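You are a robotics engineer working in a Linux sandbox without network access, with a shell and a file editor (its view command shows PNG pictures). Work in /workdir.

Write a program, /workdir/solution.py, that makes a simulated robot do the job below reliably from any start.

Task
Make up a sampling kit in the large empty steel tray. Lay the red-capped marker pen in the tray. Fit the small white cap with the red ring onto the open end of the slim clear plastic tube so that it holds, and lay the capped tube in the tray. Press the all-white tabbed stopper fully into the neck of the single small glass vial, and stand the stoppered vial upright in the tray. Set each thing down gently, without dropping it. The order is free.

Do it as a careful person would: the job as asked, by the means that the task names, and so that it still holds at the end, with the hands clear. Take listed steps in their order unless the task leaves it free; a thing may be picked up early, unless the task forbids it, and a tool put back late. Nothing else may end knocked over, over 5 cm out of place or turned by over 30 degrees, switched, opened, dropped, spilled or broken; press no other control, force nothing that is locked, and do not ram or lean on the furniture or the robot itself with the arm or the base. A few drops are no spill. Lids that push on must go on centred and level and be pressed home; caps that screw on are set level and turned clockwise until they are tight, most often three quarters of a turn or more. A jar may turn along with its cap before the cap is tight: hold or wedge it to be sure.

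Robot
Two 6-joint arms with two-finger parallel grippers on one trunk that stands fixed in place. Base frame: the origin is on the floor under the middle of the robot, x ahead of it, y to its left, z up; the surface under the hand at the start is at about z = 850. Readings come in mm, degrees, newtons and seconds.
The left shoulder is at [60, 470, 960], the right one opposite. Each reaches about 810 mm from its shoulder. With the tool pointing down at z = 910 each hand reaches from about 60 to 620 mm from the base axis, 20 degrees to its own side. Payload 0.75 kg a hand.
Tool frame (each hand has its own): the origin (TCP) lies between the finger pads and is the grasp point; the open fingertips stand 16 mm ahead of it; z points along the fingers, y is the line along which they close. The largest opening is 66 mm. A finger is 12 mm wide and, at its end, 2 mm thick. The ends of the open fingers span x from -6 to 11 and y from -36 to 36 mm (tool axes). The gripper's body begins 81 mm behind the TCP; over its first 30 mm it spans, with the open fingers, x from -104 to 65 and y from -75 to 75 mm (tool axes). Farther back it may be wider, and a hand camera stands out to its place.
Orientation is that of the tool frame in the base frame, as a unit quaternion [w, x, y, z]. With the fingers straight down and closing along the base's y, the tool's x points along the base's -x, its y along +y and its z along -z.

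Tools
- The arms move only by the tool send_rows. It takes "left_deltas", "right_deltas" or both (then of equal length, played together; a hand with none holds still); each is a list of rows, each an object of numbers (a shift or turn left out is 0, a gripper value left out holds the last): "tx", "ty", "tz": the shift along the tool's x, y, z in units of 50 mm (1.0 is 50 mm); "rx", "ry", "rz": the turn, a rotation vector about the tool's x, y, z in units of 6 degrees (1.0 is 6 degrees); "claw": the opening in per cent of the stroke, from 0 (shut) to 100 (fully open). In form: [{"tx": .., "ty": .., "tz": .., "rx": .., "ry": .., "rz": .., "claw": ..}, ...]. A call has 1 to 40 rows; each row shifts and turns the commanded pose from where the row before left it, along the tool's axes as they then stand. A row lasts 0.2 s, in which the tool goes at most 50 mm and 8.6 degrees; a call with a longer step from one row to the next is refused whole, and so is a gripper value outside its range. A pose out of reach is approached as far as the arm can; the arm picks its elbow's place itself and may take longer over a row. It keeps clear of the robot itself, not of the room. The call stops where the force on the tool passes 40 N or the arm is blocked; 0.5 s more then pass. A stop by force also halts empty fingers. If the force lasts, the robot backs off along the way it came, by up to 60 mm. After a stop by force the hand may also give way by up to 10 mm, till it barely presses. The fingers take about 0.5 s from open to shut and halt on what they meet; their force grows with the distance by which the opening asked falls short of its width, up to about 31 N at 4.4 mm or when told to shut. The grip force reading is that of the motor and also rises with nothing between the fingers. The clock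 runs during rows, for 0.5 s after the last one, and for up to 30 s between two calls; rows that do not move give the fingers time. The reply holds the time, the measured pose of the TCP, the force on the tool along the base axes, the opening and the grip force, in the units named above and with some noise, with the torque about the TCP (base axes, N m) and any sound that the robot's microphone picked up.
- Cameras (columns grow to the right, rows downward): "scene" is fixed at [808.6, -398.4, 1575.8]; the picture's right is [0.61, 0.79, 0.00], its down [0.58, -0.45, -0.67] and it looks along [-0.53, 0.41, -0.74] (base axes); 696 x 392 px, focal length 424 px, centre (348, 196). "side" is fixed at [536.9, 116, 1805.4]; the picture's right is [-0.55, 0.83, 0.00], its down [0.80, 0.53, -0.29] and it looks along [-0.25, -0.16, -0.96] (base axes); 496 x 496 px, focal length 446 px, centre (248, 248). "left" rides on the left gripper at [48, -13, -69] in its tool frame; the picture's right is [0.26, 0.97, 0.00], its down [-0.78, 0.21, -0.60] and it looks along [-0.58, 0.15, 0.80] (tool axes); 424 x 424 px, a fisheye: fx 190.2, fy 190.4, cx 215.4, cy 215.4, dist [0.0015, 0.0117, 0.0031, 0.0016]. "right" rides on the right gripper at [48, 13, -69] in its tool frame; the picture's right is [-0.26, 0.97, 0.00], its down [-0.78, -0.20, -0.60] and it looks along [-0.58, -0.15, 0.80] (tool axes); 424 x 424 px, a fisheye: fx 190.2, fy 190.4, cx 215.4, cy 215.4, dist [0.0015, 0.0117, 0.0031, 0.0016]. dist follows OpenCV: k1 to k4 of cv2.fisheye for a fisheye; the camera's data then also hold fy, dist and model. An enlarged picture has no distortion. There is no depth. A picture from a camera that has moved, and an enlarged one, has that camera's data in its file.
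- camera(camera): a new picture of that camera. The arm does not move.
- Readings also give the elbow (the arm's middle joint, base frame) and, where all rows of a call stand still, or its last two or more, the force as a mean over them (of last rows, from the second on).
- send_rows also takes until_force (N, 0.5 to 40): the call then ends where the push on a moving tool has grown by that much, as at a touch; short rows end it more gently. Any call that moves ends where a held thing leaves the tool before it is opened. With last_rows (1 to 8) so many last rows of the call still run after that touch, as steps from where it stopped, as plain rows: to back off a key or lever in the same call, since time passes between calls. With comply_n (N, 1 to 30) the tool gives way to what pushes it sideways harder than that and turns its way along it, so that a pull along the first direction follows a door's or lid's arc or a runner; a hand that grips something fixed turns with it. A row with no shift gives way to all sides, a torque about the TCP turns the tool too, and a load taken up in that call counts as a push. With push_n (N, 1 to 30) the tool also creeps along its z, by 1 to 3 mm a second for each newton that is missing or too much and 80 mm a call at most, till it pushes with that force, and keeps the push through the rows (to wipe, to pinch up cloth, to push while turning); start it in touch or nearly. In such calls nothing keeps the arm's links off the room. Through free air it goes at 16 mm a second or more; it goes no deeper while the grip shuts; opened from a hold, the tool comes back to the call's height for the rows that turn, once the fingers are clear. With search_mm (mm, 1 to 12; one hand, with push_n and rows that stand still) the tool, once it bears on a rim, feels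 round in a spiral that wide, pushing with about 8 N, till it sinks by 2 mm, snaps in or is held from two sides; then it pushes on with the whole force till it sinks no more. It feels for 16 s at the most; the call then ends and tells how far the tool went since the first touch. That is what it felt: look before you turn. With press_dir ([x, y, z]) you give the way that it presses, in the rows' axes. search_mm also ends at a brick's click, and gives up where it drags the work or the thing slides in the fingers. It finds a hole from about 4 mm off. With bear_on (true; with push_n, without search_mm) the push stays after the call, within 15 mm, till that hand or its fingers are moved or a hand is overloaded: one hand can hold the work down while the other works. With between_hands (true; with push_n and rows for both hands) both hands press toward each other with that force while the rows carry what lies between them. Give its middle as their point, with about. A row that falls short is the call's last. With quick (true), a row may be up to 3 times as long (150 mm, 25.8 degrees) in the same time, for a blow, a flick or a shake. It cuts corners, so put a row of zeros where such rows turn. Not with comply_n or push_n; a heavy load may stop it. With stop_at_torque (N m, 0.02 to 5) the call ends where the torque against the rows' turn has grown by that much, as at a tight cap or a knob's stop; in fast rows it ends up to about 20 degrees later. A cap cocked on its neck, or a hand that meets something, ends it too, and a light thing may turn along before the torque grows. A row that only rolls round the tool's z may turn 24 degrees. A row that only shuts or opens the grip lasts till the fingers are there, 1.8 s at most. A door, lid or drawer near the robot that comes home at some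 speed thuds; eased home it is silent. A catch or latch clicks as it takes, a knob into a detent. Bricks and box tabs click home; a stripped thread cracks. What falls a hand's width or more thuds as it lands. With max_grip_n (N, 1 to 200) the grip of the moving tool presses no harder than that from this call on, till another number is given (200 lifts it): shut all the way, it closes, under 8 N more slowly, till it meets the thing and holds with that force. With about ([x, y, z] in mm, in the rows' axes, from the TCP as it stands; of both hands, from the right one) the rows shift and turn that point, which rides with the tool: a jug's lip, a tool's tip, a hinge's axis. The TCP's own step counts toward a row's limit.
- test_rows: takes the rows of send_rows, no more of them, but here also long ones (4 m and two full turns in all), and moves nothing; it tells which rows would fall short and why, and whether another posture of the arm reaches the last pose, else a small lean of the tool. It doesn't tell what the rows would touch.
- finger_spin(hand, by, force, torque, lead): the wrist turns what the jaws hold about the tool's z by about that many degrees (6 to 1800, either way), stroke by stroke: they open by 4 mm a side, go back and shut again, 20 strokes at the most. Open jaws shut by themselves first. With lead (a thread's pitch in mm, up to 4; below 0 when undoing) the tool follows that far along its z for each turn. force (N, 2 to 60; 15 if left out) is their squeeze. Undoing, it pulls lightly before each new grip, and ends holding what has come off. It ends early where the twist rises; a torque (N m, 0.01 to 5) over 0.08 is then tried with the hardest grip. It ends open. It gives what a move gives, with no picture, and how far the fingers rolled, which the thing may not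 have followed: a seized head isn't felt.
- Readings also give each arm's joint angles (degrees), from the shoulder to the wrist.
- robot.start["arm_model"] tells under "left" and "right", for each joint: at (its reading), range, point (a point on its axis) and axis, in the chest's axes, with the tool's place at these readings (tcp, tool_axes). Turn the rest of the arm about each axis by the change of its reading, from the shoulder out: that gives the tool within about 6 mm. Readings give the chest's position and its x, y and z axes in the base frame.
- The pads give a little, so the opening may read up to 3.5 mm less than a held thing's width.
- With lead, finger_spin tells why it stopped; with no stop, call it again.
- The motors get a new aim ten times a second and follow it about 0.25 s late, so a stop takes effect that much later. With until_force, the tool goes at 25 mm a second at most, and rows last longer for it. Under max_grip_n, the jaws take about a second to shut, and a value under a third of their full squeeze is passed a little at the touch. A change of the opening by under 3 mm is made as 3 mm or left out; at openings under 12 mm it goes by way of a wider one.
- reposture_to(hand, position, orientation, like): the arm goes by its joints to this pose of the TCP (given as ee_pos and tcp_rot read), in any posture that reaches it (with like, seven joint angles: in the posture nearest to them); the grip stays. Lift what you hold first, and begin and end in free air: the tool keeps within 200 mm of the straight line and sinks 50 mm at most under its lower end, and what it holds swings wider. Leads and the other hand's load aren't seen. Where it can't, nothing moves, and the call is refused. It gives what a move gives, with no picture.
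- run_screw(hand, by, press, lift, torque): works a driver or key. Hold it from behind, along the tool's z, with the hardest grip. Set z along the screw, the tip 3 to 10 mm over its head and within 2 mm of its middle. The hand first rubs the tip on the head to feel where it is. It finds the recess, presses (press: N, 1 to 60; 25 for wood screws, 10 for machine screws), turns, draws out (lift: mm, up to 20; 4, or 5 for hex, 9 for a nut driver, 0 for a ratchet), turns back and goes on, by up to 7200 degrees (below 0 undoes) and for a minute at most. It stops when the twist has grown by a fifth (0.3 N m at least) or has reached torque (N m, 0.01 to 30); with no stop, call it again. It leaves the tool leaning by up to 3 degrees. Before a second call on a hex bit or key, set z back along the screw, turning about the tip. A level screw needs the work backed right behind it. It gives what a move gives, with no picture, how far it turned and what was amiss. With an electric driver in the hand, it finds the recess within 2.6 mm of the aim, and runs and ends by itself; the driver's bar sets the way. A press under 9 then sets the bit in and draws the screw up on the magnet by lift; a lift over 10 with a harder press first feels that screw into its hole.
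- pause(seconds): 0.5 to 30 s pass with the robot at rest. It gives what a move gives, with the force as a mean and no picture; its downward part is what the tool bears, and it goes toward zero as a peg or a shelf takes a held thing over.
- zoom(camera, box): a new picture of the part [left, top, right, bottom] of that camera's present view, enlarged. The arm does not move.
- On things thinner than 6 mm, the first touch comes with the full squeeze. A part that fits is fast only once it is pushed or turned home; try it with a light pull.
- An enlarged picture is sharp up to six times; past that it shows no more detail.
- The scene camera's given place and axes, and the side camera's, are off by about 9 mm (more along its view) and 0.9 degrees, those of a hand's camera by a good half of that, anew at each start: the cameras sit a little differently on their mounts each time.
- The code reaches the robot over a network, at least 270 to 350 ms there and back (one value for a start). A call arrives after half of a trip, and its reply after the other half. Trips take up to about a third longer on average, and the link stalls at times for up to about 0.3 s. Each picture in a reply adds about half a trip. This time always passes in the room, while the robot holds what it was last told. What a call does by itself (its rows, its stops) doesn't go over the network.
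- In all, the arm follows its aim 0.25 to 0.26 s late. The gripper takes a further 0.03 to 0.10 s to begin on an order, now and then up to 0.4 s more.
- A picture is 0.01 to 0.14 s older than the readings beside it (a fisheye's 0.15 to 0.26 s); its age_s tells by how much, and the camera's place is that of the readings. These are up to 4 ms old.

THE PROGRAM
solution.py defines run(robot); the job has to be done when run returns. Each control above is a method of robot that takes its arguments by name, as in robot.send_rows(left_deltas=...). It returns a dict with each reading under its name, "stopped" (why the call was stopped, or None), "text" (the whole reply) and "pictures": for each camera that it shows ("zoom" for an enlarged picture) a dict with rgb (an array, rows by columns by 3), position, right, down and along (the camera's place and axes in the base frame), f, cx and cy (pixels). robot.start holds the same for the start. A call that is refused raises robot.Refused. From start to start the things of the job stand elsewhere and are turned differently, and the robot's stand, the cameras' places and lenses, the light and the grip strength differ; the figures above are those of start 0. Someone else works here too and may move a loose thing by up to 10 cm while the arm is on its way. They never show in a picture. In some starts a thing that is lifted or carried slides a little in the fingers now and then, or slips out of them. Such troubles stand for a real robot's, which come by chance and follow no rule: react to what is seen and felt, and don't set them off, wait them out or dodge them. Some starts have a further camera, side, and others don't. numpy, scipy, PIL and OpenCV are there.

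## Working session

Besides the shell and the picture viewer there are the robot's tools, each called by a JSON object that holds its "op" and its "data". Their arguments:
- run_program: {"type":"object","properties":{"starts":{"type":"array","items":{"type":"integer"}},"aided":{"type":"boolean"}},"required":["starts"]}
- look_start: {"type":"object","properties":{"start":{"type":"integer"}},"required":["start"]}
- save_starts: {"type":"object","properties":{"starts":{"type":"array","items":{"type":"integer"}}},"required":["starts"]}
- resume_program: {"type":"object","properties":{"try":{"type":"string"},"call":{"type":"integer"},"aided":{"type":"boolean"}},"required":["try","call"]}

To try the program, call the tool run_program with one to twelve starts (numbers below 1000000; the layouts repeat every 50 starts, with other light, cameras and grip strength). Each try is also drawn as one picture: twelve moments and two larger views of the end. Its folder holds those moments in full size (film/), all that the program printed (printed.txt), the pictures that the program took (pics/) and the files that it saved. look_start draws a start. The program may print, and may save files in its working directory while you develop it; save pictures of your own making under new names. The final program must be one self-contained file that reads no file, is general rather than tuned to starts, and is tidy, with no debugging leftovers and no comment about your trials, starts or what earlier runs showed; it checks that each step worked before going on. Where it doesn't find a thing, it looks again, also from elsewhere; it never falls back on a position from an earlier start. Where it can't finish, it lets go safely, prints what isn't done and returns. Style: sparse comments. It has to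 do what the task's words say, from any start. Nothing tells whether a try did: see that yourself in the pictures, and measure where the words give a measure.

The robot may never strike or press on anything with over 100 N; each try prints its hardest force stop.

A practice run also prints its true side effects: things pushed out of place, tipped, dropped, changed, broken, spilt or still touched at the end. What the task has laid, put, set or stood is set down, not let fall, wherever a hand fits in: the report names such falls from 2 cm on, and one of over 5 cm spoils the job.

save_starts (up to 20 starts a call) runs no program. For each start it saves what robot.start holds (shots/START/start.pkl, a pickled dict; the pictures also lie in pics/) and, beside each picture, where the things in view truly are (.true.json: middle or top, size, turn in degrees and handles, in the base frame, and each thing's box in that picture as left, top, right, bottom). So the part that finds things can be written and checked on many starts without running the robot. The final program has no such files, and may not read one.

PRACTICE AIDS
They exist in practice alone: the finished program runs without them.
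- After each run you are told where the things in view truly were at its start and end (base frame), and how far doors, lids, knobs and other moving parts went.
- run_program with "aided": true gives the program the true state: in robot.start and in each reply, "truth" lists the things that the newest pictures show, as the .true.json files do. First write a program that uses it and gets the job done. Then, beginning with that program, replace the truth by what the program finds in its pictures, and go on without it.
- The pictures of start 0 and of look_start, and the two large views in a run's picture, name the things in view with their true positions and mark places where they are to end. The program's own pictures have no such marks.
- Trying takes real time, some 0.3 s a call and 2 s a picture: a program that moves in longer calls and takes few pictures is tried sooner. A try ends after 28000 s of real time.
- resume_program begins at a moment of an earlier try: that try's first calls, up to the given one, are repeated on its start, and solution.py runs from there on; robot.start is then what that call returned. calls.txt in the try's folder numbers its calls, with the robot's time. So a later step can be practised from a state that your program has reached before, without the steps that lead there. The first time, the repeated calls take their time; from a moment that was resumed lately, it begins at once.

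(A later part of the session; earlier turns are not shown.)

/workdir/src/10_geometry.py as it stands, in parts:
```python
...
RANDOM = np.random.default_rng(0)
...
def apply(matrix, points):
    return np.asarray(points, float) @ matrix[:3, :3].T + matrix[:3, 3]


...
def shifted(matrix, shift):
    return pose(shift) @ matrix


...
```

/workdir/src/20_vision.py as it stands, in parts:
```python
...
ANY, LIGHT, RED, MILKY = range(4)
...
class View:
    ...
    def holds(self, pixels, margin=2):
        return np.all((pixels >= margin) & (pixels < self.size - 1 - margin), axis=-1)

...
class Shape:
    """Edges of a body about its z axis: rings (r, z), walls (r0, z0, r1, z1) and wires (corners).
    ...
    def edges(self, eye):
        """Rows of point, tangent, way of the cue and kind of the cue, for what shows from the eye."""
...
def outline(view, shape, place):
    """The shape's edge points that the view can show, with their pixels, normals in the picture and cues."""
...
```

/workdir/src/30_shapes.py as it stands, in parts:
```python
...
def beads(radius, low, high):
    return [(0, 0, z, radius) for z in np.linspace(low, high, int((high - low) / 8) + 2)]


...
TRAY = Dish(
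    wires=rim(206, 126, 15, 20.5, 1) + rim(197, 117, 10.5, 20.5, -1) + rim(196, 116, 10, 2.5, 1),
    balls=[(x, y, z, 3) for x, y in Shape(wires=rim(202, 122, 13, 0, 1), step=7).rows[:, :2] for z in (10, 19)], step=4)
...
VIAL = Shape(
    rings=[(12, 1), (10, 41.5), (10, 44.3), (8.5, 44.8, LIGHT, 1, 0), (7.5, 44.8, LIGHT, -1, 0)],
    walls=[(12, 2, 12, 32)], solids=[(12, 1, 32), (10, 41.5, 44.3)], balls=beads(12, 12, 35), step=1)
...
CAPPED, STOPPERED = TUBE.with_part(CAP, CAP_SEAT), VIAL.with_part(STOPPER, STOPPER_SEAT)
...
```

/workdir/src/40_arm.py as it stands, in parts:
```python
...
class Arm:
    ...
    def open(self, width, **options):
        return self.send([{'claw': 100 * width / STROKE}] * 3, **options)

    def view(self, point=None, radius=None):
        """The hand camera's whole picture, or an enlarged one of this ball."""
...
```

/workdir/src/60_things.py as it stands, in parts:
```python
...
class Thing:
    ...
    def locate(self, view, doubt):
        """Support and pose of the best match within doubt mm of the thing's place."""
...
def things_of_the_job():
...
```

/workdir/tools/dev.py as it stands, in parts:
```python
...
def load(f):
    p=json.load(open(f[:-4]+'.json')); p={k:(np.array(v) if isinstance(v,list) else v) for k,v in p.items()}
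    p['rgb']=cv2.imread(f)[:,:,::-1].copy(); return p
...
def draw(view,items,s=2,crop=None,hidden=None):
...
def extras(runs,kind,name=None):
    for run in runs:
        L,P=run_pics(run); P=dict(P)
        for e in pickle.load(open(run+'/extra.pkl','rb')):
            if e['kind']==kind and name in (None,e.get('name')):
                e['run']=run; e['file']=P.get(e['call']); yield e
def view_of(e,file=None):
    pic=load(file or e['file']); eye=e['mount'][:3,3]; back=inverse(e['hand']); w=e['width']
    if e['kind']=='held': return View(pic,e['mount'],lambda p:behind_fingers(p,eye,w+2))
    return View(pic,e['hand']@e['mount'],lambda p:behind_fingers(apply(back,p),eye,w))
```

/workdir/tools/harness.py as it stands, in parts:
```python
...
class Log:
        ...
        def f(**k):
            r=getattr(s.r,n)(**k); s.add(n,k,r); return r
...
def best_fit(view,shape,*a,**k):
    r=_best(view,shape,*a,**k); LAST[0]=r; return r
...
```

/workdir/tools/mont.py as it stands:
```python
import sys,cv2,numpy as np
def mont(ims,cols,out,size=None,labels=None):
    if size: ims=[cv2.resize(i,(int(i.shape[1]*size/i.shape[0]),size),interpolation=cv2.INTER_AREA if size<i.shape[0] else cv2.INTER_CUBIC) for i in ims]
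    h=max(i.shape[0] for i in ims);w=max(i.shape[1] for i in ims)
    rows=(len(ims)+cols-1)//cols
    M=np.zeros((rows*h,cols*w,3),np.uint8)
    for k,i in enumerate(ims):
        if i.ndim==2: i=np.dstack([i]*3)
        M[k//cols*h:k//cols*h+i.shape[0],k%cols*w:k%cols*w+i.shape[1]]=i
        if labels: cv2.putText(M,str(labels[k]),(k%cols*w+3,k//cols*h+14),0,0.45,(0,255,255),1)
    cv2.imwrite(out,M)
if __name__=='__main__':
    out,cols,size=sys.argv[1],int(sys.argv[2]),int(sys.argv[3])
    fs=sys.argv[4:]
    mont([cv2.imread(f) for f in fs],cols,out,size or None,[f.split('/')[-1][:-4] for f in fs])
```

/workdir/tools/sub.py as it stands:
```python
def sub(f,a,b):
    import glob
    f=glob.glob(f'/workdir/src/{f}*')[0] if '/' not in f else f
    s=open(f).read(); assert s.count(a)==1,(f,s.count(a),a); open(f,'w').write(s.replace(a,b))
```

```bash
cd /workdir; cat tools/dev.py tools/v1.py tools/st.py tools/t4.py; grep -h "tray" runs/027*/diag.txt runs/028*/diag.txt | grep look; grep -h sink runs/027*/diag.txt runs/028*/diag.txt; cd tools; python3 st.py 027 028
```

```text
import sys,glob,json,pickle,time; sys.path.insert(0,'/workdir/tools')
import os
for _f in sorted(glob.glob('/workdir/src/*.py')): exec(compile(open(_f).read(),_f,'exec'),globals())
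from mont import mont
np.set_printoptions(precision=2,suppress=True,linewidth=200)
def load(f):
    p=json.load(open(f[:-4]+'.json')); p={k:(np.array(v) if isinstance(v,list) else v) for k,v in p.items()}
    p['rgb']=cv2.imread(f)[:,:,::-1].copy(); return p
def stretch(im):
    lo,hi=np.percentile(im,[0.5,99.8]); return np.clip((im.astype(float)-lo)/(hi-lo)*255,0,255).astype(np.uint8)
def draw(view,items,s=2,crop=None,hidden=None):
    im=cv2.resize(stretch(view.data['rgb'][:,:,::-1]),None,fx=s,fy=s,interpolation=cv2.INTER_CUBIC); allp=[]
    for k,(shape,place) in enumerate(items):
        px=outline(view,shape,place)[1]; allp.append(px)
        for p in px:
            if abs(p).max()<5000: cv2.circle(im,tuple(int(round(x*16)) for x in ((p+.5)*s-.5)),18,[(0,255,0),(0,255,255),(255,0,255),(255,255,0)][k%4],-1,cv2.LINE_AA,4)
    if crop is not None:
        p=np.vstack(allp)*s; c=(p.min(0)+p.max(0))/2; w=(p.max(0)-p.min(0)).max()/2*(1+crop)
        im=cv2.getRectSubPix(im,(int(2*w),int(2*w)),tuple(c))
    return im
def true_things(r):
    return {t['name']:t for t in r['truth'] if 'centre' in t}
LIE=turn([0,90,0])
def true_pose(t):
    n=t['name']; c=np.array(t['centre'],float)
    if 'marker' in n: return pose(c,yawed(t['yaw'])@LIE)
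    if 'tube' in n: R=yawed(t['yaw']-90)@turn([0,89,0]); return pose(c+52*R[:,2],R)
    c[2]=t['foot_top_z'][0]; return pose(c,yawed(t['yaw']))
NAMES={'marker pen':MARKER,'plastic reservoir tube':TUBE,'red-ringed cap':CAP,'white tabbed stopper':STOPPER,'empty glass vial':VIAL,'steel instrument tray':TRAY}
def quat_R(q): return Rotation.from_quat([q[1],q[2],q[3],q[0]]).as_matrix()
def run_pics(run):
    "(log index, file) for each picture"
    L=pickle.load(open(f'{run}/log.pkl','rb')); fs=sorted(f for f in glob.glob(f'{run}/pics/*.png') if not os.path.basename(f).startswith('000'))
    idx=[i for i,l in enumerate(L) if i and l[2]['pics']]
    fs=fs[len(fs)-len(idx):]
    return L,list(zip(idx,fs))
class Replay:
    "serves the scene tiles of a run"
    def __init__(s,run,first=0):
        L,P=run_pics(run); s.L=L
        s.tiles=[f for i,f in P if i>=first and L[i][0]=='zoom' and L[i][1]['camera']=='scene']
        s.start={'pictures':{'scene':load(f'{run}/pics/000_scene.png')}}; s.k=0
    def zoom(s,**k):
        s.k+=1; return {'pictures':{'zoom':load(s.tiles[s.k-1])}}
SHORT=dict(zip(NAMES,('marker','tube','cap','stopper','vial','tray')))
def extras(runs,kind,name=None):
    for run in runs:
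        L,P=run_pics(run); P=dict(P)
        for e in pickle.load(open(run+'/extra.pkl','rb')):
            if e['kind']==kind and name in (None,e.get('name')):
                e['run']=run; e['file']=P.get(e['call']); yield e
def view_of(e,file=None):
    pic=load(file or e['file']); eye=e['mount'][:3,3]; back=inverse(e['hand']); w=e['width']
    if e['kind']=='held': return View(pic,e['mount'],lambda p:behind_fingers(p,eye,w+2))
    return View(pic,e['hand']@e['mount'],lambda p:behind_fingers(apply(back,p),eye,w))
from dev import *
# v1.py kind name out runs... : raw + outline pairs
kind,name=sys.argv[1:3]; S=int(os.environ.get('S',636)); ims=[]
E=list(extras(sys.argv[3:],kind,name)); sl=os.environ.get('SL')
if sl: E=eval('E[%s]'%sl)
for e in E:
    v=view_of(e); im=draw(v,[(globals()[e['shape']],e['place'])] if e['place'] is not None else [],s=S/424)
    cv2.putText(im,'%s #%d %.2f'%(e['run'][-11:],e['call'],e['score']),(5,18),0,.55,(0,255,255),1)
    ims+= ([] if os.environ.get('NORAW') else [cv2.resize(stretch(v.data['rgb'][:,:,::-1]),(S,S),interpolation=cv2.INTER_CUBIC)])+[im]
n=int(os.environ.get('N',2)); ims+=[0*ims[0]]*(-len(ims)%n)
cv2.imwrite('../v/a.png',np.vstack([np.hstack(ims[i:i+n]) for i in range(0,len(ims),n)]))
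from dev import *
import collections
M={'mouth':-52,'marker':0,'tube':-52,'cap':14,'stopper':10,'vial':22.4,'tray':11}
for run in [r for a in sys.argv[1:] for r in sorted(glob.glob('/workdir/runs/'+a+'*'))]:
    D=collections.defaultdict(list)
    for e in pickle.load(open(run+'/extra.pkl','rb')):
        if e['kind'] in('look','held') and e['truth'] and e['place'] is not None:
            p=e['place'] if e['kind']=='look' else e['hand']@e['place']
            D[e['kind'][0]+':'+e['shape'].lower()].append([e['score'],*(apply(p,[0,0,M[e['name']]])-e['truth']['centre'])])
    print(run[14:],' '.join('%s %.2f/%.2f z%+.1f'%(k,np.min(v,0)[0],np.median(v,0)[0],np.median(v,0)[3]) for k,v in sorted(D.items())))
from dev import *
runs=glob.glob('../runs/02[1236]_start1')
E=list(extras(runs,'look','tube')); V=[view_of(e) for e in E]
def tube(zs=-92.5,t=2,rs=8.6,wx=5.5,wy=14.5,solid=True,cue=MILKY,tip=True,wz=-.7,inner=True,r=8.85):
    W=[([(x, s * 9.5, wz), (x, s * wy, wz)], cue, (-x / wx, 0, 0)) for s in (-1, 1) for x in (-wx, wx)] + [([(-wx, s * wy, wz), (wx, s * wy, wz)], cue, (0, -s, 0)) for s in (-1, 1)]
    return Shape(rings=[(10.5,0,cue,-1,-1),(10.5,-t,cue,-1,1),(rs,zs,cue,-1,0.5)]+[(8.85,-.5,cue,1,0)]*inner+[(2,-104,cue,-1,.5)]*tip,
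      walls=[(r,zs+.5,r,-t,cue,-1),(2,-104,2.2,zs-2.5,cue,-1)],wires=W,solids=[(10.5,-t,0),(rs,zs,-t),(2,-104,zs)] if solid else [],balls=beads(9,-95,-5))
def ev(tag,S):
    out=[]
    for e,v in zip(E,V):
        t=true_pose(e['truth']); p0=shifted(t,[1,-3.3,0])
        s,p=best_fit(v,S,[shifted(p0,[x,0,z]) for x in (-2,0,2) for z in (-2,0,2)],[3,3,2,.5,.5,2]); out.append([s,*(apply(p-t,[0,0,-52]))])
    out=np.array(out); print(tag,out.mean(0),out.std(0),out[:,0])
for zs in (-94,-92.5,-91,-89.5,-88): ev(zs,tube(zs,cue=ANY))
for k in (dict(t=1.5),dict(t=2.5),dict(r=8.7),dict(r=9),dict(rs=8.2),dict(rs=8.85),dict(wx=4.5),dict(wx=6.5),dict(wy=14),dict(wy=15),dict(wz=-1.2),dict(tip=False)): ev(k,tube(-91,cue=ANY,**k))
#211 t873 look r tray (6,) 0.64 moved [ 0.3 -0.4  0.6] err [-0.6 -3.2 -0.3] tilt 0.3/0
#319 t1079 look r tray (6,) 0.34 moved [-0.1  0.1 -0.1] err [-0.7 -3.1 -0.3] tilt 0.3/0
#350 t786 look l tray (6,) 0.62 moved [-0.7 -0.3 -0.5] err [ 1.1 -6.6 -0.5] tilt 0.0/0
#527 t1168 look r tray (6,) 0.83 moved [ 0.8  1.2 -0.4] err [ 1.9 -5.4 -0.9] tilt 0.3/0
#639 t1384 look r tray (6,) 0.40 moved [-0.2 -1.1 -0.1] err [ 1.8 -6.4 -1. ] tilt 0.2/0
#385 t889 look l tray (6,) 0.45 moved [ 1.3  0.5 -0.3] err [ -5.1 -17.6  -0.3] tilt 0.1/0
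#533 t1189 look l tray (6,) 0.49 moved [10.3 11.5 -5.8] err [ 8.1 -2.1 -6.1] tilt 0.1/0
#637 t1397 look r tray (6,) 0.57 moved [-2.8  6.3  4.5] err [ 5.3  4.2 -1.6] tilt 0.2/0
#49 t550 sink l 5 left 12.2 n 21 miss [-0.16  0.14] max 1.1 push 6.3 [-3.8  2.7 10.4]
#75 t601 sink r 6 left 6.9 n 16 miss [-0.23 -0.17] max 0.8 push 6.7 [-3.  -4.9  1.9]
#104 t653 sink r 6 left 3.5 n 21 miss [0.24 0.13] max 1.4 push 6.9 [ -5.8 -10.2   4.1]
#133 t706 sink r 6 left -1.8 n 20 miss [0.75 0.46] max 1.0 push 0.0 [-0.9 -2.2  7.2]
#159 t754 sink r 22 left 1.2 n 26 miss [0.3  0.11] max 0.4 push 19.6 [ 1.6  6.  33.4]
#189 t820 sink l 5 left 12.0 n 19 miss [-0.31 -0.21] max 1.3 push 5.6 [ 0.6 -3.3 12.2]
#231 t911 sink r 5 left 11.3 n 17 miss [-0.5  -0.32] max 1.1 push 5.5 [-8.6 -3.8  8.3]
#273 t987 sink r 6 left -0.8 n 19 miss [-0.16 -0.63] max 1.2 push 0.0 [-4.2 -2.6  1.9]
#302 t1041 sink r 12 left 4.4 n 22 miss [0.14 0.12] max 1.6 push 13.9 [ 2.6  2.9 21.5]
#349 t1136 sink r 5 left 10.8 n 28 miss [0.19 0.08] max 1.7 push 5.5 [-0.7 -0.3  9.3]
#112 t345 sink l 5 left 9.7 n 19 miss [-0.57  0.76] max 1.0 push 6.6 [-1.1  3.9 12. ]
#149 t413 sink l 5 left 9.8 n 17 miss [-0.45  0.61] max 0.9 push 5.0 [-0.6  1.9 12.8]
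#187 t486 sink l 5 left 10.2 n 18 miss [-0.4   0.86] max 0.9 push 5.3 [-1.8  2.3 12.9]
#226 t558 sink l 5 left 10.3 n 20 miss [-0.32  0.15] max 1.0 push 5.8 [ 0.2 -0.5 13.3]
#295 t691 sink l 5 left 10.6 n 19 miss [-0.57  0.59] max 1.3 push 5.3 [ 1.9 -1.6 10. ]
#332 t762 sink l 5 left 10.0 n 18 miss [-0.2   0.02] max 0.8 push 6.0 [-2.2  4.5 10.3]
#367 t826 sink l 5 left 10.5 n 16 miss [-0.53  0.65] max 0.8 push 5.4 [-3.4  5.7 11. ]
#408 t902 sink l 5 left 10.3 n 23 miss [-0.87  0.08] max 1.2 push 5.2 [ 4.9 -5.1 15.1]
#477 t1033 sink l 5 left 10.1 n 17 miss [-0.41  0.55] max 0.9 push 5.9 [ 0.4  0.7 12. ]
#515 t1102 sink l 5 left 10.2 n 19 miss [0.02 0.37] max 0.6 push 5.7 [-0.4  1.1 12.4]
#556 t1177 sink l 5 left 10.0 n 22 miss [-0.07  0.01] max 1.3 push 5.7 [ 1.2  0.6 11.5]
#594 t1246 sink l 5 left 10.5 n 19 miss [-0.44  0.48] max 0.9 push 5.7 [ 3.1 -3.8 16. ]
#113 t354 sink l 5 left 8.1 n 20 miss [-0.18 -0.17] max 1.7 push 7.0 [ 2.6 -3.5 14.2]
#151 t428 sink l 5 left 8.6 n 18 miss [-0.41  0.75] max 0.9 push 6.1 [ 1.9 -5.5 14.4]
#190 t502 sink l 5 left 9.2 n 19 miss [-0.5   0.37] max 1.3 push 5.1 [-5.3  7.9  7.1]
#229 t576 sink l 5 left 8.7 n 19 miss [-0.21  0.  ] max 1.1 push 5.2 [-2.9  4.6  6. ]
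#119 t341 sink l 5 left 10.3 n 21 miss [-0.77  0.88] max 1.3 push 5.5 [ 1.6 -2.5 13.7]
#153 t406 sink l 5 left 10.4 n 16 miss [-0.27  0.27] max 0.7 push 5.0 [ 0.5 -0.8 13.4]
#188 t472 sink l 5 left 10.3 n 16 miss [-0.62  0.1 ] max 0.6 push 6.3 [ 1.   0.  13.7]
#223 t537 sink l 5 left 10.3 n 16 miss [-0.42  0.52] max 0.7 push 7.4 [ 0.8 -0.1 14.5]
#295 t671 sink l 5 left 10.2 n 19 miss [-0.75  0.75] max 1.1 push 5.7 [-2.9  2.2 11.7]
#331 t748 sink l 5 left 9.8 n 15 miss [-0.39  0.93] max 1.0 push 5.6 [-2.4  3.6  9.6]
#375 t833 sink l 5 left 10.1 n 23 miss [ 0.49 -0.04] max 1.1 push 5.9 [-0.5  1.  11.3]
#429 t962 sink l 5 left 9.8 n 21 miss [-0.52  0.4 ] max 0.9 push 5.1 [ 0.5 -5.8 11.1]
#453 t1006 sink r 6 left 0.3 n 16 miss [ 0.18 -0.03] max 1.0 push 0.0 [ -9.4 -16.9  -4.3]
#481 t1058 sink r 22 left -1.0 n 28 miss [-0.13 -0.31] max 1.3 push 0.0 [-0.3 -1.8 22.4]
#506 t1117 sink l 5 left 11.3 n 16 miss [-0.28  0.31] max 0.4 push 5.2 [-0.3  1.8 11.7]
#553 t1216 sink r 5 left 11.5 n 24 miss [-0.12 -0.17] max 1.3 push 5.4 [ 6.2 10.2 11. ]
#589 t1284 sink r 6 left -0.3 n 14 miss [-0.15 -0.14] max 0.6 push 0.0 [-6.4 -5.   0.6]
#621 t1344 sink r 12 left 7.0 n 25 miss [0.43 0.43] max 1.7 push 13.7 [ 3.2  2.7 21.2]
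#667 t1435 sink r 5 left 11.5 n 26 miss [ 0.25 -0.54] max 1.3 push 5.1 [-0.9 -0.3  9.2]
#151 t428 sink l 5 left 9.3 n 18 miss [-0.65  0.89] max 1.1 push 5.9 [-1.1  1.2 12.6]
#186 t493 sink l 5 left 9.6 n 16 miss [-0.23  0.3 ] max 0.7 push 5.6 [ 1.2 -1.1 10.4]
#224 t564 sink l 5 left 9.8 n 18 miss [-0.52  0.02] max 0.9 push 5.9 [-1.3  2.4 11.2]
#263 t638 sink l 5 left 9.2 n 19 miss [-0.4   0.85] max 0.9 push 6.0 [-1.2  2.3 13.6]
#330 t782 sink l 5 left 8.4 n 17 miss [-0.38  0.62] max 0.7 push 5.1 [-1.8  2.8 12.2]
#366 t851 sink l 5 left 8.4 n 17 miss [-0.38  0.11] max 0.8 push 5.8 [-1.4  3.1 11. ]
#415 t944 sink l 5 left 8.4 n 28 miss [-0.34  0.17] max 1.5 push 5.2 [ 0.2  0.1 10.9]
#470 t1065 sink l 5 left 10.2 n 22 miss [0.13 0.85] max 0.9 push 5.9 [-0.1 -0.2 10.6]
#498 t1117 sink r 6 left -0.0 n 20 miss [ 0.8  -0.58] max 1.2 push 0.1 [0.4 2.2 3.7]
#525 t1166 sink r 22 left 3.6 n 27 miss [0.04 0.18] max 0.6 push 20.3 [ 3.5  9.8 33.2]
#557 t1233 sink l 5 left 11.8 n 22 miss [-0.39  0.22] max 1.0 push 6.0 [-4.8  5.   9. ]
#596 t1313 sink r 6 left -1.0 n 13 miss [0.86 0.19] max 1.1 push 0.0 [-2.5 -2.   1.5]
#618 t1353 sink r 12 left 6.9 n 16 miss [-0.55 -0.39] max 1.0 push 15.0 [ 2.3  1.9 19. ]
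#660 t1439 sink r 5 left 16.7 n 19 miss [-0.23 -0.21] max 1.3 push 5.3 [3.8 5.6 8.9]
027_start1 h:cap 0.65/0.67 z+0.9 h:capped 0.61/0.61 z+0.0 h:stopper 0.46/0.48 z-1.9 h:stoppered 0.67/0.67 z-0.9 h:tube 0.66/0.69 z-0.2 l:cap 0.63/0.66 z+1.1 l:capped 0.55/0.63 z+0.3 l:marker 0.69/0.69 z-1.7 l:mouth 0.58/0.60 z+1.4 l:stopper 0.54/0.61 z-1.7 l:stoppered 0.60/0.67 z-0.3 l:tray 0.34/0.49 z-0.3 l:tube 0.69/0.70 z+1.4 l:vial 0.79/0.80 z-1.4
028_start0 h:marker 0.64/0.72 z-1.8 l:cap 0.68/0.69 z+0.2 l:marker 0.71/0.74 z-1.7 l:stopper 0.70/0.72 z-3.7 l:tube 0.74/0.75 z+1.6 l:vial 0.74/0.79 z-3.1
028_start2 h:marker 0.67/0.70 z-2.7 l:cap 0.68/0.73 z-1.1 l:marker 0.72/0.77 z-1.8 l:stopper 0.60/0.65 z-2.4 l:tube 0.36/0.62 z+0.5 l:vial 0.74/0.80 z-1.3
028_start3 h:cap 0.68/0.69 z-1.2 h:capped 0.64/0.75 z-1.1 h:marker 0.66/0.72 z-1.7 h:stopper 0.55/0.56 z-2.3 h:stoppered 0.74/0.74 z-0.7 h:tube 0.73/0.79 z-1.3 l:cap 0.75/0.78 z-0.3 l:capped 0.68/0.75 z+0.1 l:marker 0.63/0.72 z-1.6 l:mouth 0.69/0.70 z-0.5 l:stopper 0.72/0.75 z-2.1 l:stoppered 0.63/0.75 z-1.3 l:tray 0.40/0.62 z-0.9 l:tube 0.72/0.73 z+1.6 l:vial 0.77/0.81 z-1.9
028_start4 h:cap 0.69/0.69 z-1.6 h:capped 0.62/0.62 z-0.6 h:marker 0.62/0.68 z-2.4 h:stopper 0.42/0.48 z-1.1 h:stoppered 0.70/0.72 z-0.7 h:tube 0.64/0.70 z-1.0 l:cap 0.72/0.74 z-1.4 l:capped 0.57/0.61 z-0.6 l:marker 0.09/0.71 z-1.9 l:mouth 0.68/0.68 z-0.1 l:stopper 0.53/0.59 z-3.4 l:stoppered 0.49/0.71 z-1.1 l:tray 0.45/0.49 z-1.6 l:tube 0.70/0.72 z+0.8 l:vial 0.74/0.80 z+0.1
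```

```bash
cd /workdir; tail -22 runs/028_start4/diag.txt; cat runs/028_start4/printed.txt | tail -5; python3 - <<'E'
import pickle,numpy as np
np.set_printoptions(precision=2,suppress=True,linewidth=200)
E=pickle.load(open('runs/028_start4/extra.pkl','rb'))
for e in E:
    if e['kind']=='sink' and 640<=e['call']<=660: print(e['call'],e['miss'],'%.1f %.1f'%(e['push'],e['lead']),e['force'])
L=pickle.load(open('runs/028_start4/log.pkl','rb'))
for t in L[0][2]['truth']: print(t)
E
```

```text
#618 t1353 sink r 12 left 6.9 n 16 miss [-0.55 -0.39] max 1.0 push 15.0 [ 2.3  1.9 19. ]
#621 t1357 look r vial (6,) 0.73 moved [ 0.7  0.6 -0.3] err [11.8  2.6 -1.1] tilt 0.3/0
#621 t1357 STEP ['stand the vial in the tray']
#621 t1357 CHECKPOINT 4
#621 t1357 plan vial 4.0 right [ 280. -256.  869.] tilt 40 -> [452.  64. 865.] tilt 40 True
#626 t1372 look r vial (10,) 0.76 moved [-0.9 -0.6  3. ] err [11.  2.  2.] tilt 0.4/0
#628 t1375 look r vial (5,) 0.71 moved [-0.1 -0.   0. ] err [10.9  2.   2. ] tilt 0.3/0
#632 t1382 held r vial w22.7 0.70 moved [ 0.5 -0.3 -0.5] [-0.  -0.7  0. ] err [10.2  2.   1. ] tilt 0.8/0
#632 t1382 plan vial 2.6 right False -> [453.  64. 864.] tilt 39 True
#637 t1397 look r tray (6,) 0.57 moved [-2.8  6.3  4.5] err [ 5.3  4.2 -1.6] tilt 0.2/0
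#638 t1397 held r vial w22.7 0.74 moved [ 0.1  0.  -0. ] [ 0.1 -0.4 -0.1] err [ 5.3  4.1 -2.4] tilt 0.6/0
#660 t1439 sink r 5 left 16.7 n 19 miss [-0.23 -0.21] max 1.3 push 5.3 [3.8 5.6 8.9]
#663 t1444 look r vial (12,) 0.78 moved [ 0.6 -0.8 -0.1] err [ 6.   3.9 -2. ] tilt 0.3/0
#663 t1444 STEP []
#663 t1444 CHECKPOINT 5
#672 t1467 look l marker (24,) 0.62 moved [-2.2  0.9  2.5] err [ 7.9  0.8 -2.2] tilt 89.9/18
#673 t1467 look l marker (4,) 0.68 moved [ 2.  -0.9 -2.2] err [ 9.9 -0.1 -4.4] tilt 90.2/18
#676 t1474 look l tube (24,) 0.57 moved [ 0.4 -0.2  0. ] err [ 6.2  3.3 -0.6] tilt 89.2/89
#677 t1474 look l tube (4,) 0.61 moved [-0.1 -0.   0.2] err [ 6.1  3.3 -0.4] tilt 89.3/89
#680 t1482 look l vial (24,) 0.54 moved [ 2.6 -2.3 -1.6] err [ 8.7  1.6 -3.5] tilt 0.3/0
#681 t1482 look l vial (4,) 0.49 moved [-1.6  1.1  2.5] err [ 7.   2.8 -1.1] tilt 0.5/0
#683 t1490 end; cpu 160
Starting over: the marker is not where it was.
Starting over: no way to move the marker.
641 [ -0.35   0.01 -17.43] 0.0 -6.0 [ 5.4  7.1 -0.9]
642 [ -0.87   0.79 -17.24] 0.0 -5.4 [-2.33 -3.74 -2.29]
643 [ -0.2    0.97 -17.07] 0.0 -4.9 [-0.98 -0.96 -1.55]
644 [  0.16  -0.08 -17.52] 0.0 -4.2 [1.9  2.69 0.27]
645 [ -0.43  -0.03 -17.96] 0.0 -3.2 [2.41 2.56 1.35]
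646 [ -0.45   0.4  -17.64] 0.0 -2.6 [-3.52 -5.65 -0.8 ]
647 [ -0.05   0.13 -17.61] 0.0 -2.2 [ -8.97 -12.26  -0.81]
648 [ -0.51  -0.45 -18.19] 0.0 -1.1 [-0.85 -2.07  2.06]
649 [ -0.23  -0.32 -17.78] 0.0 -0.5 [-2.25 -2.86  2.18]
650 [ -0.4   -0.58 -17.73] 0.0 -0.0 [-3.61 -4.91  1.49]
651 [  0.1   -0.7  -16.93] 0.0 0.0 [-3.88 -4.7   3.49]
652 [ -0.17  -1.24 -16.87] 0.7 0.7 [1.36 2.81 4.98]
653 [ -0.08  -1.14 -16.87] 1.1 1.1 [-2.06 -2.54  3.62]
654 [ -0.2   -0.82 -16.76] 1.4 1.4 [-4.99 -5.43  3.35]
655 [ -0.21  -0.81 -16.84] 2.2 2.2 [0.33 1.43 7.2 ]
656 [ -0.31  -0.8  -16.83] 2.9 2.9 [-4.61 -3.97  5.85]
657 [ -0.33  -0.66 -16.7 ] 3.2 3.2 [1.37 2.47 7.93]
658 [ -0.33  -0.5  -16.74] 4.2 4.2 [-2.48 -2.3   7.32]
659 [ -0.23  -0.21 -16.75] 5.3 5.3 [3.83 5.63 8.88]
{'name': 'marker pen', 'centre': [242.0, 224.0, 859.0], 'size': [135.0, 20.0, 18.0], 'yaw': -52.0, 'tilt': 0, 'foot_top_z': [850.0, 868.0]}
{'name': 'steel instrument tray', 'top': [500.0, 42.0, 851.0], 'size': [196.0, 116.0], 'yaw': -28.0}
{'name': 'plastic reservoir tube', 'centre': [298.0, 72.0, 859.0], 'size': [29.0, 21.0, 104.0], 'yaw': -91.0, 'tilt': 89, 'foot_top_z': [845.0, 874.0]}
{'name': 'white tabbed stopper', 'centre': [289.0, -27.0, 860.0], 'size': [20.0, 20.0, 20.0], 'yaw': -12.0, 'tilt': 0, 'foot_top_z': [850.0, 870.0]}
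{'name': 'vial neck', 'top': [265.0, -256.0, 882.0], 'size': [14.0, 14.0], 'yaw': -12.0}
{'name': 'empty glass vial', 'centre': [265.0, -256.0, 872.0], 'size': [24.0, 24.0, 45.0], 'yaw': -12.0, 'tilt': 0, 'foot_top_z': [850.0, 895.0]}
{'name': 'red-ringed cap', 'centre': [250.0, -50.0, 864.0], 'size': [18.0, 18.0, 28.0], 'yaw': -90.0, 'tilt': 0, 'foot_top_z': [850.0, 878.0]}
{'name': 'steel instrument tray', 'centre': [500.0, 42.0, 861.0], 'size': [207.0, 127.0, 22.0], 'yaw': -28.0, 'tilt': 0, 'foot_top_z': [850.0, 872.0]}
```

```bash
cd /workdir; python3 - <<'E'
import pickle,numpy as np
np.set_printoptions(precision=2,suppress=True,linewidth=200)
L=pickle.load(open('runs/028_start4/log.pkl','rb'))
for i in range(636,665):
    n,k,d,_=L[i]
    print(i,n,d.get('right_ee_pos'),d.get('right_joint angles'),[(t['centre'],t['tilt']) for t in d.get('truth') or [] if t['name']=='empty glass vial'])
for t in L[663][2]['truth']: print(t)
E
ls runs/028_start4 runs/028_start4/film
```

```text
636 send_rows [452.3, 41.1, 903.6] [51.8, 39.9, 0.0, 67.3, 3.7, 36.1, -3.2] [([446.0, 56.0, 898.0], 0)]
637 camera None None [([446.0, 56.0, 898.0], 0)]
638 zoom None None [([446.0, 56.0, 898.0], 0)]
639 send_rows [450.2, 45.4, 884.6] [52.4, 42.0, 0.0, 67.0, 2.6, 34.8, -2.0] [([443.0, 61.0, 879.0], 0)]
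640 send_rows [447.6, 48.9, 881.5] [52.7, 42.4, 0.0, 66.9, 3.2, 34.5, -2.2] [([441.0, 65.0, 876.0], 0)]
641 send_rows [449.4, 47.0, 880.5] [52.4, 42.4, 0.0, 67.2, 3.4, 34.1, -2.7] [([442.0, 63.0, 875.0], 0)]
642 send_rows [449.9, 46.2, 880.3] [52.4, 42.4, 0.0, 67.1, 2.9, 34.4, -1.8] [([443.0, 62.0, 874.0], 0)]
643 send_rows [449.2, 46.1, 880.2] [52.4, 42.4, 0.0, 67.1, 3.0, 34.6, -2.1] [([442.0, 62.0, 874.0], 1)]
644 send_rows [448.9, 47.1, 880.6] [52.4, 42.3, 0.0, 67.1, 3.4, 34.4, -2.6] [([442.0, 63.0, 875.0], 0)]
645 send_rows [449.5, 47.0, 881.0] [52.4, 42.3, 0.0, 67.1, 3.1, 34.2, -1.9] [([443.0, 63.0, 875.0], 1)]
646 send_rows [449.5, 46.6, 880.7] [52.5, 42.3, 0.0, 67.1, 2.9, 34.3, -1.8] [([443.0, 62.0, 875.0], 1)]
647 send_rows [449.1, 46.9, 880.7] [52.5, 42.4, 0.0, 67.1, 3.1, 34.4, -1.9] [([442.0, 63.0, 875.0], 1)]
648 send_rows [449.6, 47.4, 881.2] [52.5, 42.4, 0.0, 67.1, 3.0, 34.2, -1.9] [([443.0, 63.0, 875.0], 0)]
649 send_rows [449.3, 47.3, 880.8] [52.5, 42.4, 0.0, 67.0, 3.0, 34.3, -2.4] [([442.0, 63.0, 875.0], 0)]
650 send_rows [449.5, 47.5, 880.7] [52.6, 42.4, 0.0, 67.1, 2.6, 34.1, -1.8] [([443.0, 63.0, 875.0], 0)]
651 send_rows [449.0, 47.7, 880.0] [52.6, 42.5, 0.0, 67.0, 3.0, 34.3, -1.9] [([442.0, 64.0, 874.0], 1)]
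652 send_rows [449.3, 48.2, 879.9] [52.6, 42.5, 0.0, 67.0, 3.2, 34.0, -2.2] [([442.0, 64.0, 874.0], 0)]
653 send_rows [449.2, 48.1, 879.9] [52.6, 42.5, 0.0, 67.0, 3.1, 34.2, -2.4] [([442.0, 64.0, 874.0], 0)]
654 send_rows [449.3, 47.8, 879.8] [52.6, 42.5, 0.0, 66.9, 2.9, 34.2, -2.0] [([442.0, 64.0, 874.0], 0)]
655 send_rows [449.3, 47.8, 879.9] [52.6, 42.5, 0.0, 66.9, 3.0, 34.2, -2.2] [([442.0, 64.0, 874.0], 0)]
656 send_rows [449.4, 47.8, 879.9] [52.5, 42.5, 0.0, 66.9, 3.2, 34.2, -2.2] [([442.0, 64.0, 874.0], 0)]
657 send_rows [449.4, 47.7, 879.8] [52.5, 42.5, 0.0, 67.0, 3.2, 34.2, -2.5] [([442.0, 64.0, 874.0], 0)]
658 send_rows [449.4, 47.5, 879.8] [52.6, 42.5, 0.0, 67.0, 2.9, 34.3, -2.2] [([442.0, 63.0, 874.0], 0)]
659 send_rows [449.3, 47.2, 879.8] [52.5, 42.4, 0.0, 67.1, 2.9, 34.2, -2.1] [([442.0, 63.0, 874.0], 0)]
660 send_rows [449.0, 47.2, 879.9] [52.6, 42.5, 0.0, 67.0, 2.9, 34.4, -2.1] [([442.0, 63.0, 874.0], 0)]
661 send_rows [449.2, 47.3, 880.2] [52.6, 42.5, 0.0, 67.0, 2.8, 34.4, -2.1] [([442.0, 62.0, 874.0], 0)]
662 send_rows [431.8, 23.5, 914.2] [52.4, 34.0, 0.0, 75.6, 3.1, 34.3, -2.5] [([442.0, 62.0, 874.0], 0)]
663 zoom None None [([442.0, 62.0, 874.0], 0)]
664 send_rows [432.1, 24.7, 965.4] [52.5, 31.4, 0.0, 69.9, 2.7, 42.5, -1.9] [([442.0, 62.0, 874.0], 0)]
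{'name': 'marker pen', 'centre': [475.0, 11.0, 860.0], 'size': [135.0, 20.0, 18.0], 'yaw': 154.0, 'tilt': 18, 'foot_top_z': [848.0, 872.0]}
{'name': 'steel instrument tray', 'top': [497.0, 38.0, 851.0], 'size': [196.0, 116.0], 'yaw': -26.0}
{'name': 'plastic reservoir tube', 'centre': [526.0, 47.0, 861.0], 'size': [29.0, 21.0, 104.0], 'yaw': -116.0, 'tilt': 89, 'foot_top_z': [846.0, 876.0]}
{'name': 'white tabbed stopper', 'centre': [442.0, 62.0, 894.0], 'size': [20.0, 20.0, 20.0], 'yaw': 48.0, 'tilt': 0, 'foot_top_z': [884.0, 904.0]}
{'name': 'vial neck', 'top': [442.0, 62.0, 884.0], 'size': [14.0, 14.0], 'yaw': 78.0}
{'name': 'empty glass vial', 'centre': [442.0, 62.0, 874.0], 'size': [24.0, 24.0, 45.0], 'yaw': 78.0, 'tilt': 0, 'foot_top_z': [851.0, 896.0]}
{'name': 'red-ringed cap', 'centre': [473.0, 73.0, 862.0], 'size': [18.0, 18.0, 28.0], 'yaw': -116.0, 'tilt': 89, 'foot_top_z': [851.0, 873.0]}
{'name': 'steel instrument tray', 'centre': [497.0, 38.0, 861.0], 'size': [207.0, 127.0, 22.0], 'yaw': -26.0, 'tilt': 0, 'foot_top_z': [850.0, 872.0]}
{'name': 'lab balance tare button', 'centre': [691.0, 170.0, 911.0], 'handles': [[691.0, 170.0, 912.0]], 'moves': 'slides', 'axis': [0.38, 0.0, -0.93], 'now': -0.0, 'shut_open': [0.0, 2.0]}
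{'name': 'lab balance side door', 'centre': [810.0, 129.0, 1042.0], 'handles': [[755.0, 112.0, 1048.0]], 'moves': 'slides', 'axis': [1.0, 0.0, 0.0], 'now': 0.0, 'shut_open': [0.0, 108.0]}
runs/028_start4:
calls.txt
diag.txt
extra.pkl
film
film.png
log.pkl
pics
printed.txt
solution.py
state_0.pkl
state_1.pkl
state_2.pkl
state_3.pkl
state_4.pkl
state_5.pkl

runs/028_start4/film:
00_0s.png
01_55s.png
02_105s.png
03_157s.png
04_260s.png
05_368s.png
06_511s.png
07_698s.png
08_969s.png
09_1134s.png
10_1326s.png
11_1490s.png
```

```bash
cd /workdir/tools; cat > t5.py <<'E'
from dev import *
runs=sorted(glob.glob('../runs/028_start[0234]'))+['../runs/027_start1']
E=[e for e in extras(runs,'look','marker') if e['score']>.5][::3]; V=[view_of(e) for e in E]
H=[e for e in extras(runs,'held','marker') if e['score']>.5][::3]; W=[view_of(e) for e in H]
print(len(E),len(H))
def marker(a=-67.5,b=-59.2,c=21.3,d=67.5,r=8.5,R=9,e=62.5,re=6.5):
    return Shape(rings=[(r, a, RED, 0, 1), (r, b, RED, 0, -1), (R, c, RED, 0, 1), (re, d, RED, 0, -1)],
    walls=[(r, a, r, b, RED, -1), (r, b, r, 18.5), (R, c, R, e, RED, -1)],
    solids=[(r, a, c), (R, c, e), (re, e, d)], balls=beads(9, -60, 60), step=2.5)
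def ev(tag,S):
    out=[];o2=[]
    for e,v in zip(E,V):
        s,p=best_fit(v,S,[e['place']],[5,5,5,.5,.5,2]); out.append([s,*(p[:3,3]-e['truth']['centre'])])
    for e,v in zip(H,W):
        s,p=best_fit(v,S,[e['place']],[3,1,3,2,2.5,2]); o2.append([s,*((e['hand']@p)[:3,3]-e['truth']['centre'])])
    out=np.array(out);o2=np.array(o2); print(tag,'look %.3f z %.1f+-%.1f'%(out[:,0].mean(),out[:,3].mean(),out[:,3].std()),'held %.3f z %.1f+-%.1f'%(o2[:,0].mean(),o2[:,3].mean(),o2[:,3].std()))
ev('base',marker())
for k in (dict(a=-66.5),dict(a=-68.5),dict(b=-58.2),dict(b=-60.2),dict(c=20.3),dict(c=22.3),dict(d=66.5),dict(d=68.5),dict(r=8.2),dict(r=8.8),dict(R=8.7),dict(R=9.3),dict(r=8.2,R=8.7),dict(re=5.5),dict(re=7.5)): ev(k,marker(**k))
E
python3 t5.py
```

```text
40 20
base look 0.735 z -2.0+-0.7 held 0.707 z -2.3+-1.0
{'a': -66.5} look 0.723 z -1.6+-0.6 held 0.687 z -2.1+-0.9
{'a': -68.5} look 0.700 z -2.0+-1.0 held 0.669 z -2.2+-1.2
{'b': -58.2} look 0.697 z -2.0+-0.9 held 0.662 z -2.3+-1.0
{'b': -60.2} look 0.719 z -2.3+-0.8 held 0.686 z -2.5+-1.0
{'c': 20.3} look 0.741 z -1.2+-0.7 held 0.698 z -1.8+-0.9
{'c': 22.3} look 0.732 z -3.0+-0.9 held 0.700 z -2.7+-1.0
{'d': 66.5} look 0.726 z -2.0+-0.7 held 0.705 z -2.2+-1.0
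{'d': 68.5} look 0.759 z -2.0+-0.6 held 0.709 z -2.2+-0.9
{'r': 8.2} look 0.659 z -1.0+-0.8 held 0.639 z -2.0+-1.1
{'r': 8.8} look 0.718 z -4.5+-1.6 held 0.714 z -2.8+-0.9
{'R': 8.7} look 0.786 z -1.7+-0.7 held 0.748 z -1.6+-0.9
{'R': 9.3} look 0.681 z -2.1+-0.7 held 0.669 z -2.8+-1.4
{'r': 8.2, 'R': 8.7} look 0.722 z -0.6+-0.8 held 0.679 z -1.1+-0.9
{'re': 5.5} look 0.731 z -2.2+-0.7 held 0.709 z -2.3+-1.0
{'re': 7.5} look 0.752 z -2.1+-0.6 held 0.707 z -2.4+-0.9
```

```bash
cd /workdir/tools; python3 - <<'E'
s=open('t5.py').read()
s=s[:s.index("ev('base'")]+'''
for k in (dict(R=8.7,c=20.3),dict(R=8.7,c=20.3,d=68.3,re=7),dict(R=8.6,c=20.3,d=68.3,re=7),dict(R=8.5,c=20.3,d=68.3,re=7),dict(R=8.6,c=20.3,d=68.3,re=7,r=8.4),dict(R=8.6,c=20.3,d=68.3,re=7,r=8.4,a=-67),dict(R=8.6,c=19.8,d=68,re=7,r=8.45,a=-67.2),dict(R=8.6,c=20.3,d=68.3,re=7,e=64),dict(R=8.6,c=20.3,d=68.3,re=7,e=61)): ev(k,marker(**k))
'''
open('t5.py','w').write(s)
E
python3 t5.py
cat > t6.py <<'E'
from dev import *
runs=sorted(glob.glob('../runs/028_start[0234]'))+['../runs/027_start1']
E=[e for e in extras(runs,'look','stopper')]; V=[view_of(e) for e in E]
H=[e for e in extras(runs,'held','stopper')]; W=[view_of(e) for e in H]
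print(len(E),len(H))
def stopper(r0=6.3,z0=.2,R=10,z1=12.4,R2=9.85,z2=13.7,ri=3.7,r1=7):
    return Shape(rings=[(r0, z0), (R, z1), (R2, z2, LIGHT, -1, 0)]+[(ri, z2)]*(ri>0), walls=[(r0, 0.5, r1, z1)],
    solids=[(r0, 0, z1), (R, z1, z2-.3), (R2, z2-.3, z2)], balls=beads(10, 10, 12), step=1)
def ev(tag,S):
    out=[];o2=[]
    for e,v in zip(E,V):
        s,p=best_fit(v,S,[e['place']],[5,5,5,.5,.5,2]); out.append([s,*(apply(p,[0,0,10])-e['truth']['centre'])])
    for e,v in zip(H,W):
        s,p=best_fit(v,S,[e['place']],[3,1,3,2,2.5,2]); o2.append([s,*(apply(e['hand']@p,[0,0,10])-e['truth']['centre'])])
    out=np.array(out);o2=np.array(o2); print(tag,'look %.3f z %.1f+-%.1f'%(out[:,0].mean(),out[:,3].mean(),out[:,3].std()),'held %.3f z %.1f+-%.1f'%(o2[:,0].mean(),o2[:,3].mean(),o2[:,3].std()))
ev('base',stopper())
for k in (dict(r0=6),dict(r0=6.6),dict(z0=1),dict(R=9.8,R2=9.65),dict(R=9.8),dict(R2=9.6),dict(R2=10),dict(z1=12),dict(z1=12.8),dict(z2=13.3),dict(z2=14.1),dict(ri=3.4),dict(ri=4),dict(ri=0),dict(r1=6.7),dict(r1=7.3)): ev(k,stopper(**k))
E
python3 t6.py
```

```text
40 20
{'R': 8.7, 'c': 20.3} look 0.796 z -1.0+-0.7 held 0.736 z -1.4+-0.7
{'R': 8.7, 'c': 20.3, 'd': 68.3, 're': 7} look 0.784 z -1.9+-0.7 held 0.727 z -1.9+-0.6
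{'R': 8.6, 'c': 20.3, 'd': 68.3, 're': 7} look 0.791 z -1.8+-0.7 held 0.730 z -1.9+-0.6
{'R': 8.5, 'c': 20.3, 'd': 68.3, 're': 7} look 0.791 z -1.8+-0.6 held 0.729 z -1.7+-0.8
{'R': 8.6, 'c': 20.3, 'd': 68.3, 're': 7, 'r': 8.4} look 0.784 z -1.4+-0.7 held 0.723 z -1.3+-0.7
{'R': 8.6, 'c': 20.3, 'd': 68.3, 're': 7, 'r': 8.4, 'a': -67} look 0.801 z -1.1+-0.8 held 0.749 z -1.1+-0.7
{'R': 8.6, 'c': 19.8, 'd': 68, 're': 7, 'r': 8.45, 'a': -67.2} look 0.788 z -1.4+-0.7 held 0.736 z -1.3+-0.6
{'R': 8.6, 'c': 20.3, 'd': 68.3, 're': 7, 'e': 64} look 0.793 z -1.8+-0.7 held 0.730 z -1.9+-0.6
{'R': 8.6, 'c': 20.3, 'd': 68.3, 're': 7, 'e': 61} look 0.791 z -1.8+-0.7 held 0.728 z -1.9+-0.6
28 9
base look 0.677 z -3.1+-0.9 held 0.514 z -1.6+-1.0
{'r0': 6} look 0.677 z -3.0+-0.9 held 0.500 z -1.4+-1.4
{'r0': 6.6} look 0.670 z -3.1+-0.9 held 0.507 z -2.0+-1.1
{'z0': 1} look 0.677 z -3.0+-0.9 held 0.499 z -1.4+-1.4
{'R': 9.8, 'R2': 9.65} look 0.684 z -0.6+-0.9 held 0.559 z -0.7+-1.0
{'R': 9.8} look 0.691 z -1.9+-0.8 held 0.520 z -1.3+-1.2
{'R2': 9.6} look 0.589 z -0.8+-1.7 held 0.519 z -0.8+-1.1
{'R2': 10} look 0.682 z -4.2+-0.8 held 0.511 z -1.6+-1.4
{'z1': 12} look 0.654 z -3.2+-0.9 held 0.492 z -1.8+-0.9
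{'z1': 12.8} look 0.685 z -2.9+-0.8 held 0.524 z -1.4+-1.2
{'z2': 13.3} look 0.687 z -2.5+-0.8 held 0.520 z -0.8+-1.2
{'z2': 14.1} look 0.651 z -3.6+-0.9 held 0.500 z -2.3+-0.9
{'ri': 3.4} look 0.622 z -3.1+-1.1 held 0.484 z -1.3+-1.7
{'ri': 4} look 0.644 z -3.4+-1.1 held 0.514 z -2.3+-0.9
{'ri': 0} look 0.699 z -3.2+-0.9 held 0.528 z -1.6+-1.4
{'r1': 6.7} look 0.677 z -3.1+-0.9 held 0.514 z -1.6+-1.0
{'r1': 7.3} look 0.677 z -3.1+-0.9 held 0.514 z -1.6+-1.0
```

```bash
cd /workdir; python3 - <<'E'
import sys; sys.path.insert(0,'tools')
from sub import sub
sub('30','''    rings=[(8.5, -67.5, RED, 0, 1), (8.5, -59.2, RED, 0, -1), (9, 21.3, RED, 0, 1), (6.5, 67.5, RED, 0, -1)],
    walls=[(8.5, -67.5, 8.5, -59.2, RED, -1), (8.5, -59.2, 8.5, 18.5), (9, 21.3, 9, 62.5, RED, -1)],
    solids=[(8.5, -67.5, 21.3), (9, 21.3, 62.5), (6.5, 62.5, 67.5)], balls''','''    rings=[(8.45, -67.2, RED, 0, 1), (8.45, -59.2, RED, 0, -1), (8.7, 20.3, RED, 0, 1), (6.5, 67.3, RED, 0, -1)],
    walls=[(8.45, -67.2, 8.45, -59.2, RED, -1), (8.45, -59.2, 8.45, 18.5), (8.7, 20.3, 8.7, 62.5, RED, -1)],
    solids=[(8.45, -67.2, 20.3), (8.7, 20.3, 62.5), (6.5, 62.5, 67.3)], balls''')
sub('30','''(10, 12.4), (9.85, 13.7, LIGHT, -1, 0), (3.7, 13.7)], walls=[(6.3, 0.5, 7, 12.4)],
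    solids=[(6.3, 0, 12.4), (10, 12.4, 13.4), (9.85, 13.4, 13.7)]''','''(9.8, 12.4), (9.7, 13.7, LIGHT, -1, 0), (3.7, 13.7)], walls=[(6.3, 0.5, 7, 12.4)],
    solids=[(6.3, 0, 12.4), (9.8, 12.4, 13.4), (9.7, 13.4, 13.7)]''')
sub('20','''    """The share of the outline that lies on edges."""''','''    """The share of the outline that lies on edges. Up to half of it may be outside the picture."""''')
sub('20','''    return float(np.mean(sure * np.exp(-(offset / 1.5) ** 2)))''','''    return float(sure @ np.exp(-(offset / 1.5) ** 2) / max(view.holds(pixels).sum(), len(pixels) / 2))''')
E
cd tools; cat > t7.py <<'E'
from dev import *
runs=sorted(glob.glob('../runs/028_start[0234]'))+['../runs/027_start1']
T=things_of_the_job()[0]; ims=[]
for e in extras(runs,'look','tray'):
    v=view_of(e); out=[]
    T.place=e['prior']; t0=time.time(); s,p=T.locate(v,12); px=outline(v,TRAY,p)[1]
    print(e['run'][-10:],'%.2f'%s,(p[:3,3]-e['truth']['centre']+[0,0,11]).round(1),'vis %.2f'%v.holds(px).mean(),len(px),'t%.1f'%(time.time()-t0),end=' | ')
    ims.append(draw(v,[(TRAY,p)],s=1.1))
    for k in range(8):
        d=[30,50,70,100][k%4]; a=RANDOM.uniform(0,6.28)
        T.place=shifted(e['prior'],[d*np.cos(a),d*np.sin(a),0]); s,q=T.locate(v,12); print('%.2f(%.0f)'%(s,np.linalg.norm(q[:3,3]-p[:3,3])),end=' ')
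    print()
cv2.imwrite('../v/a.png',np.vstack([np.hstack(ims[:4]),np.hstack(ims[4:8])]))
for e in extras(runs,'look','vial'):
    if e['shape']=='STOPPERED':
        v=view_of(e); s,p=best_fit(v,STOPPERED,[e['place']],[5,5,2,.5,.5,2]); s2,_=best_fit(v,VIAL,[e['place']],[5,5,2,.5,.5,2]); print('%.2f>%.2f(%.2f) %.1f'%(e['score'],s,s2,p[2,3]-e['truth']['foot_top_z'][0]),end='  ')
E
python3 t7.py
```

```text
028_start3 0.73 [ 1.1 -6.6 -0.5] vis 0.82 278 t0.6 | 0.73(0) 0.15(60) 0.59(57) 0.53(81) 0.70(31) 0.70(31) 0.17(62) 0.21(104) 
028_start3 0.82 [ 1.9 -5.4 -0.9] vis 1.00 262 t0.6 | 0.81(0) 0.55(27) 0.28(50) 0.41(89) 0.82(0) 0.55(27) 0.31(52) 0.19(113) 
028_start3 0.71 [ 1.8 -6.4 -1. ] vis 0.57 332 t0.6 | 0.71(0) 0.52(25) 0.26(51) 0.11(102) 0.52(29) 0.37(16) 0.15(68) 0.06(97) 
028_start4 0.65 [ 5.6  2.9 -0.2] vis 1.00 195 t0.6 | 0.23(52) 0.38(34) 0.22(52) 0.14(88) 0.23(53) 0.23(53) 0.23(102) 0.44(95) 
028_start4 0.74 [ 5.6  4.  -0.1] vis 0.90 250 t0.6 | 0.74(0) 0.24(57) 0.11(78) 0.07(86) 0.52(18) 0.60(63) 0.63(51) 0.20(78) 
028_start4 0.54 [ 5.3  4.2 -1.6] vis 1.00 287 t0.6 | 0.32(15) 0.31(41) 0.27(51) 0.17(115) 0.51(1) 0.24(40) 0.19(101) 0.24(103) 
027_start1 0.65 [-0.7 -3.3 -0.3] vis 1.00 211 t0.6 | 0.64(0) 0.31(40) 0.17(69) 0.10(85) 0.64(0) 0.34(20) 0.09(69) 0.14(119) 
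027_start1 0.63 [-0.9 -3.2 -0.2] vis 0.53 372 t0.6 | 0.47(7) 0.24(33) 0.17(64) 0.16(102) 0.60(2) 0.33(52) 0.30(61) 0.05(99) 
0.68>0.67(0.50) -2.0  0.63>0.65(0.53) -1.3  0.78>0.76(0.55) -0.8  0.76>0.76(0.53) -0.7  0.75>0.76(0.53) -0.7  0.80>0.81(0.60) -0.9  0.73>0.74(0.54) -1.0  0.65>0.66(0.53) -0.1  0.73>0.72(0.51) -0.2  0.76>0.76(0.50) 1.7  0.71>0.72(0.51) 1.6  0.78>0.76(0.52) -1.3  0.54>0.61(0.46) -1.7  0.49>0.58(0.42) -1.0  0.67>0.67(0.53) 0.6  0.65>0.65(0.54) -0.3  0.68>0.68(0.45) -0.4  0.67>0.65(0.47) -0.5  0.63>0.61(0.40) -1.1  0.67>0.65(0.42) -1.6  0.60>0.59(0.40) -1.2  
```

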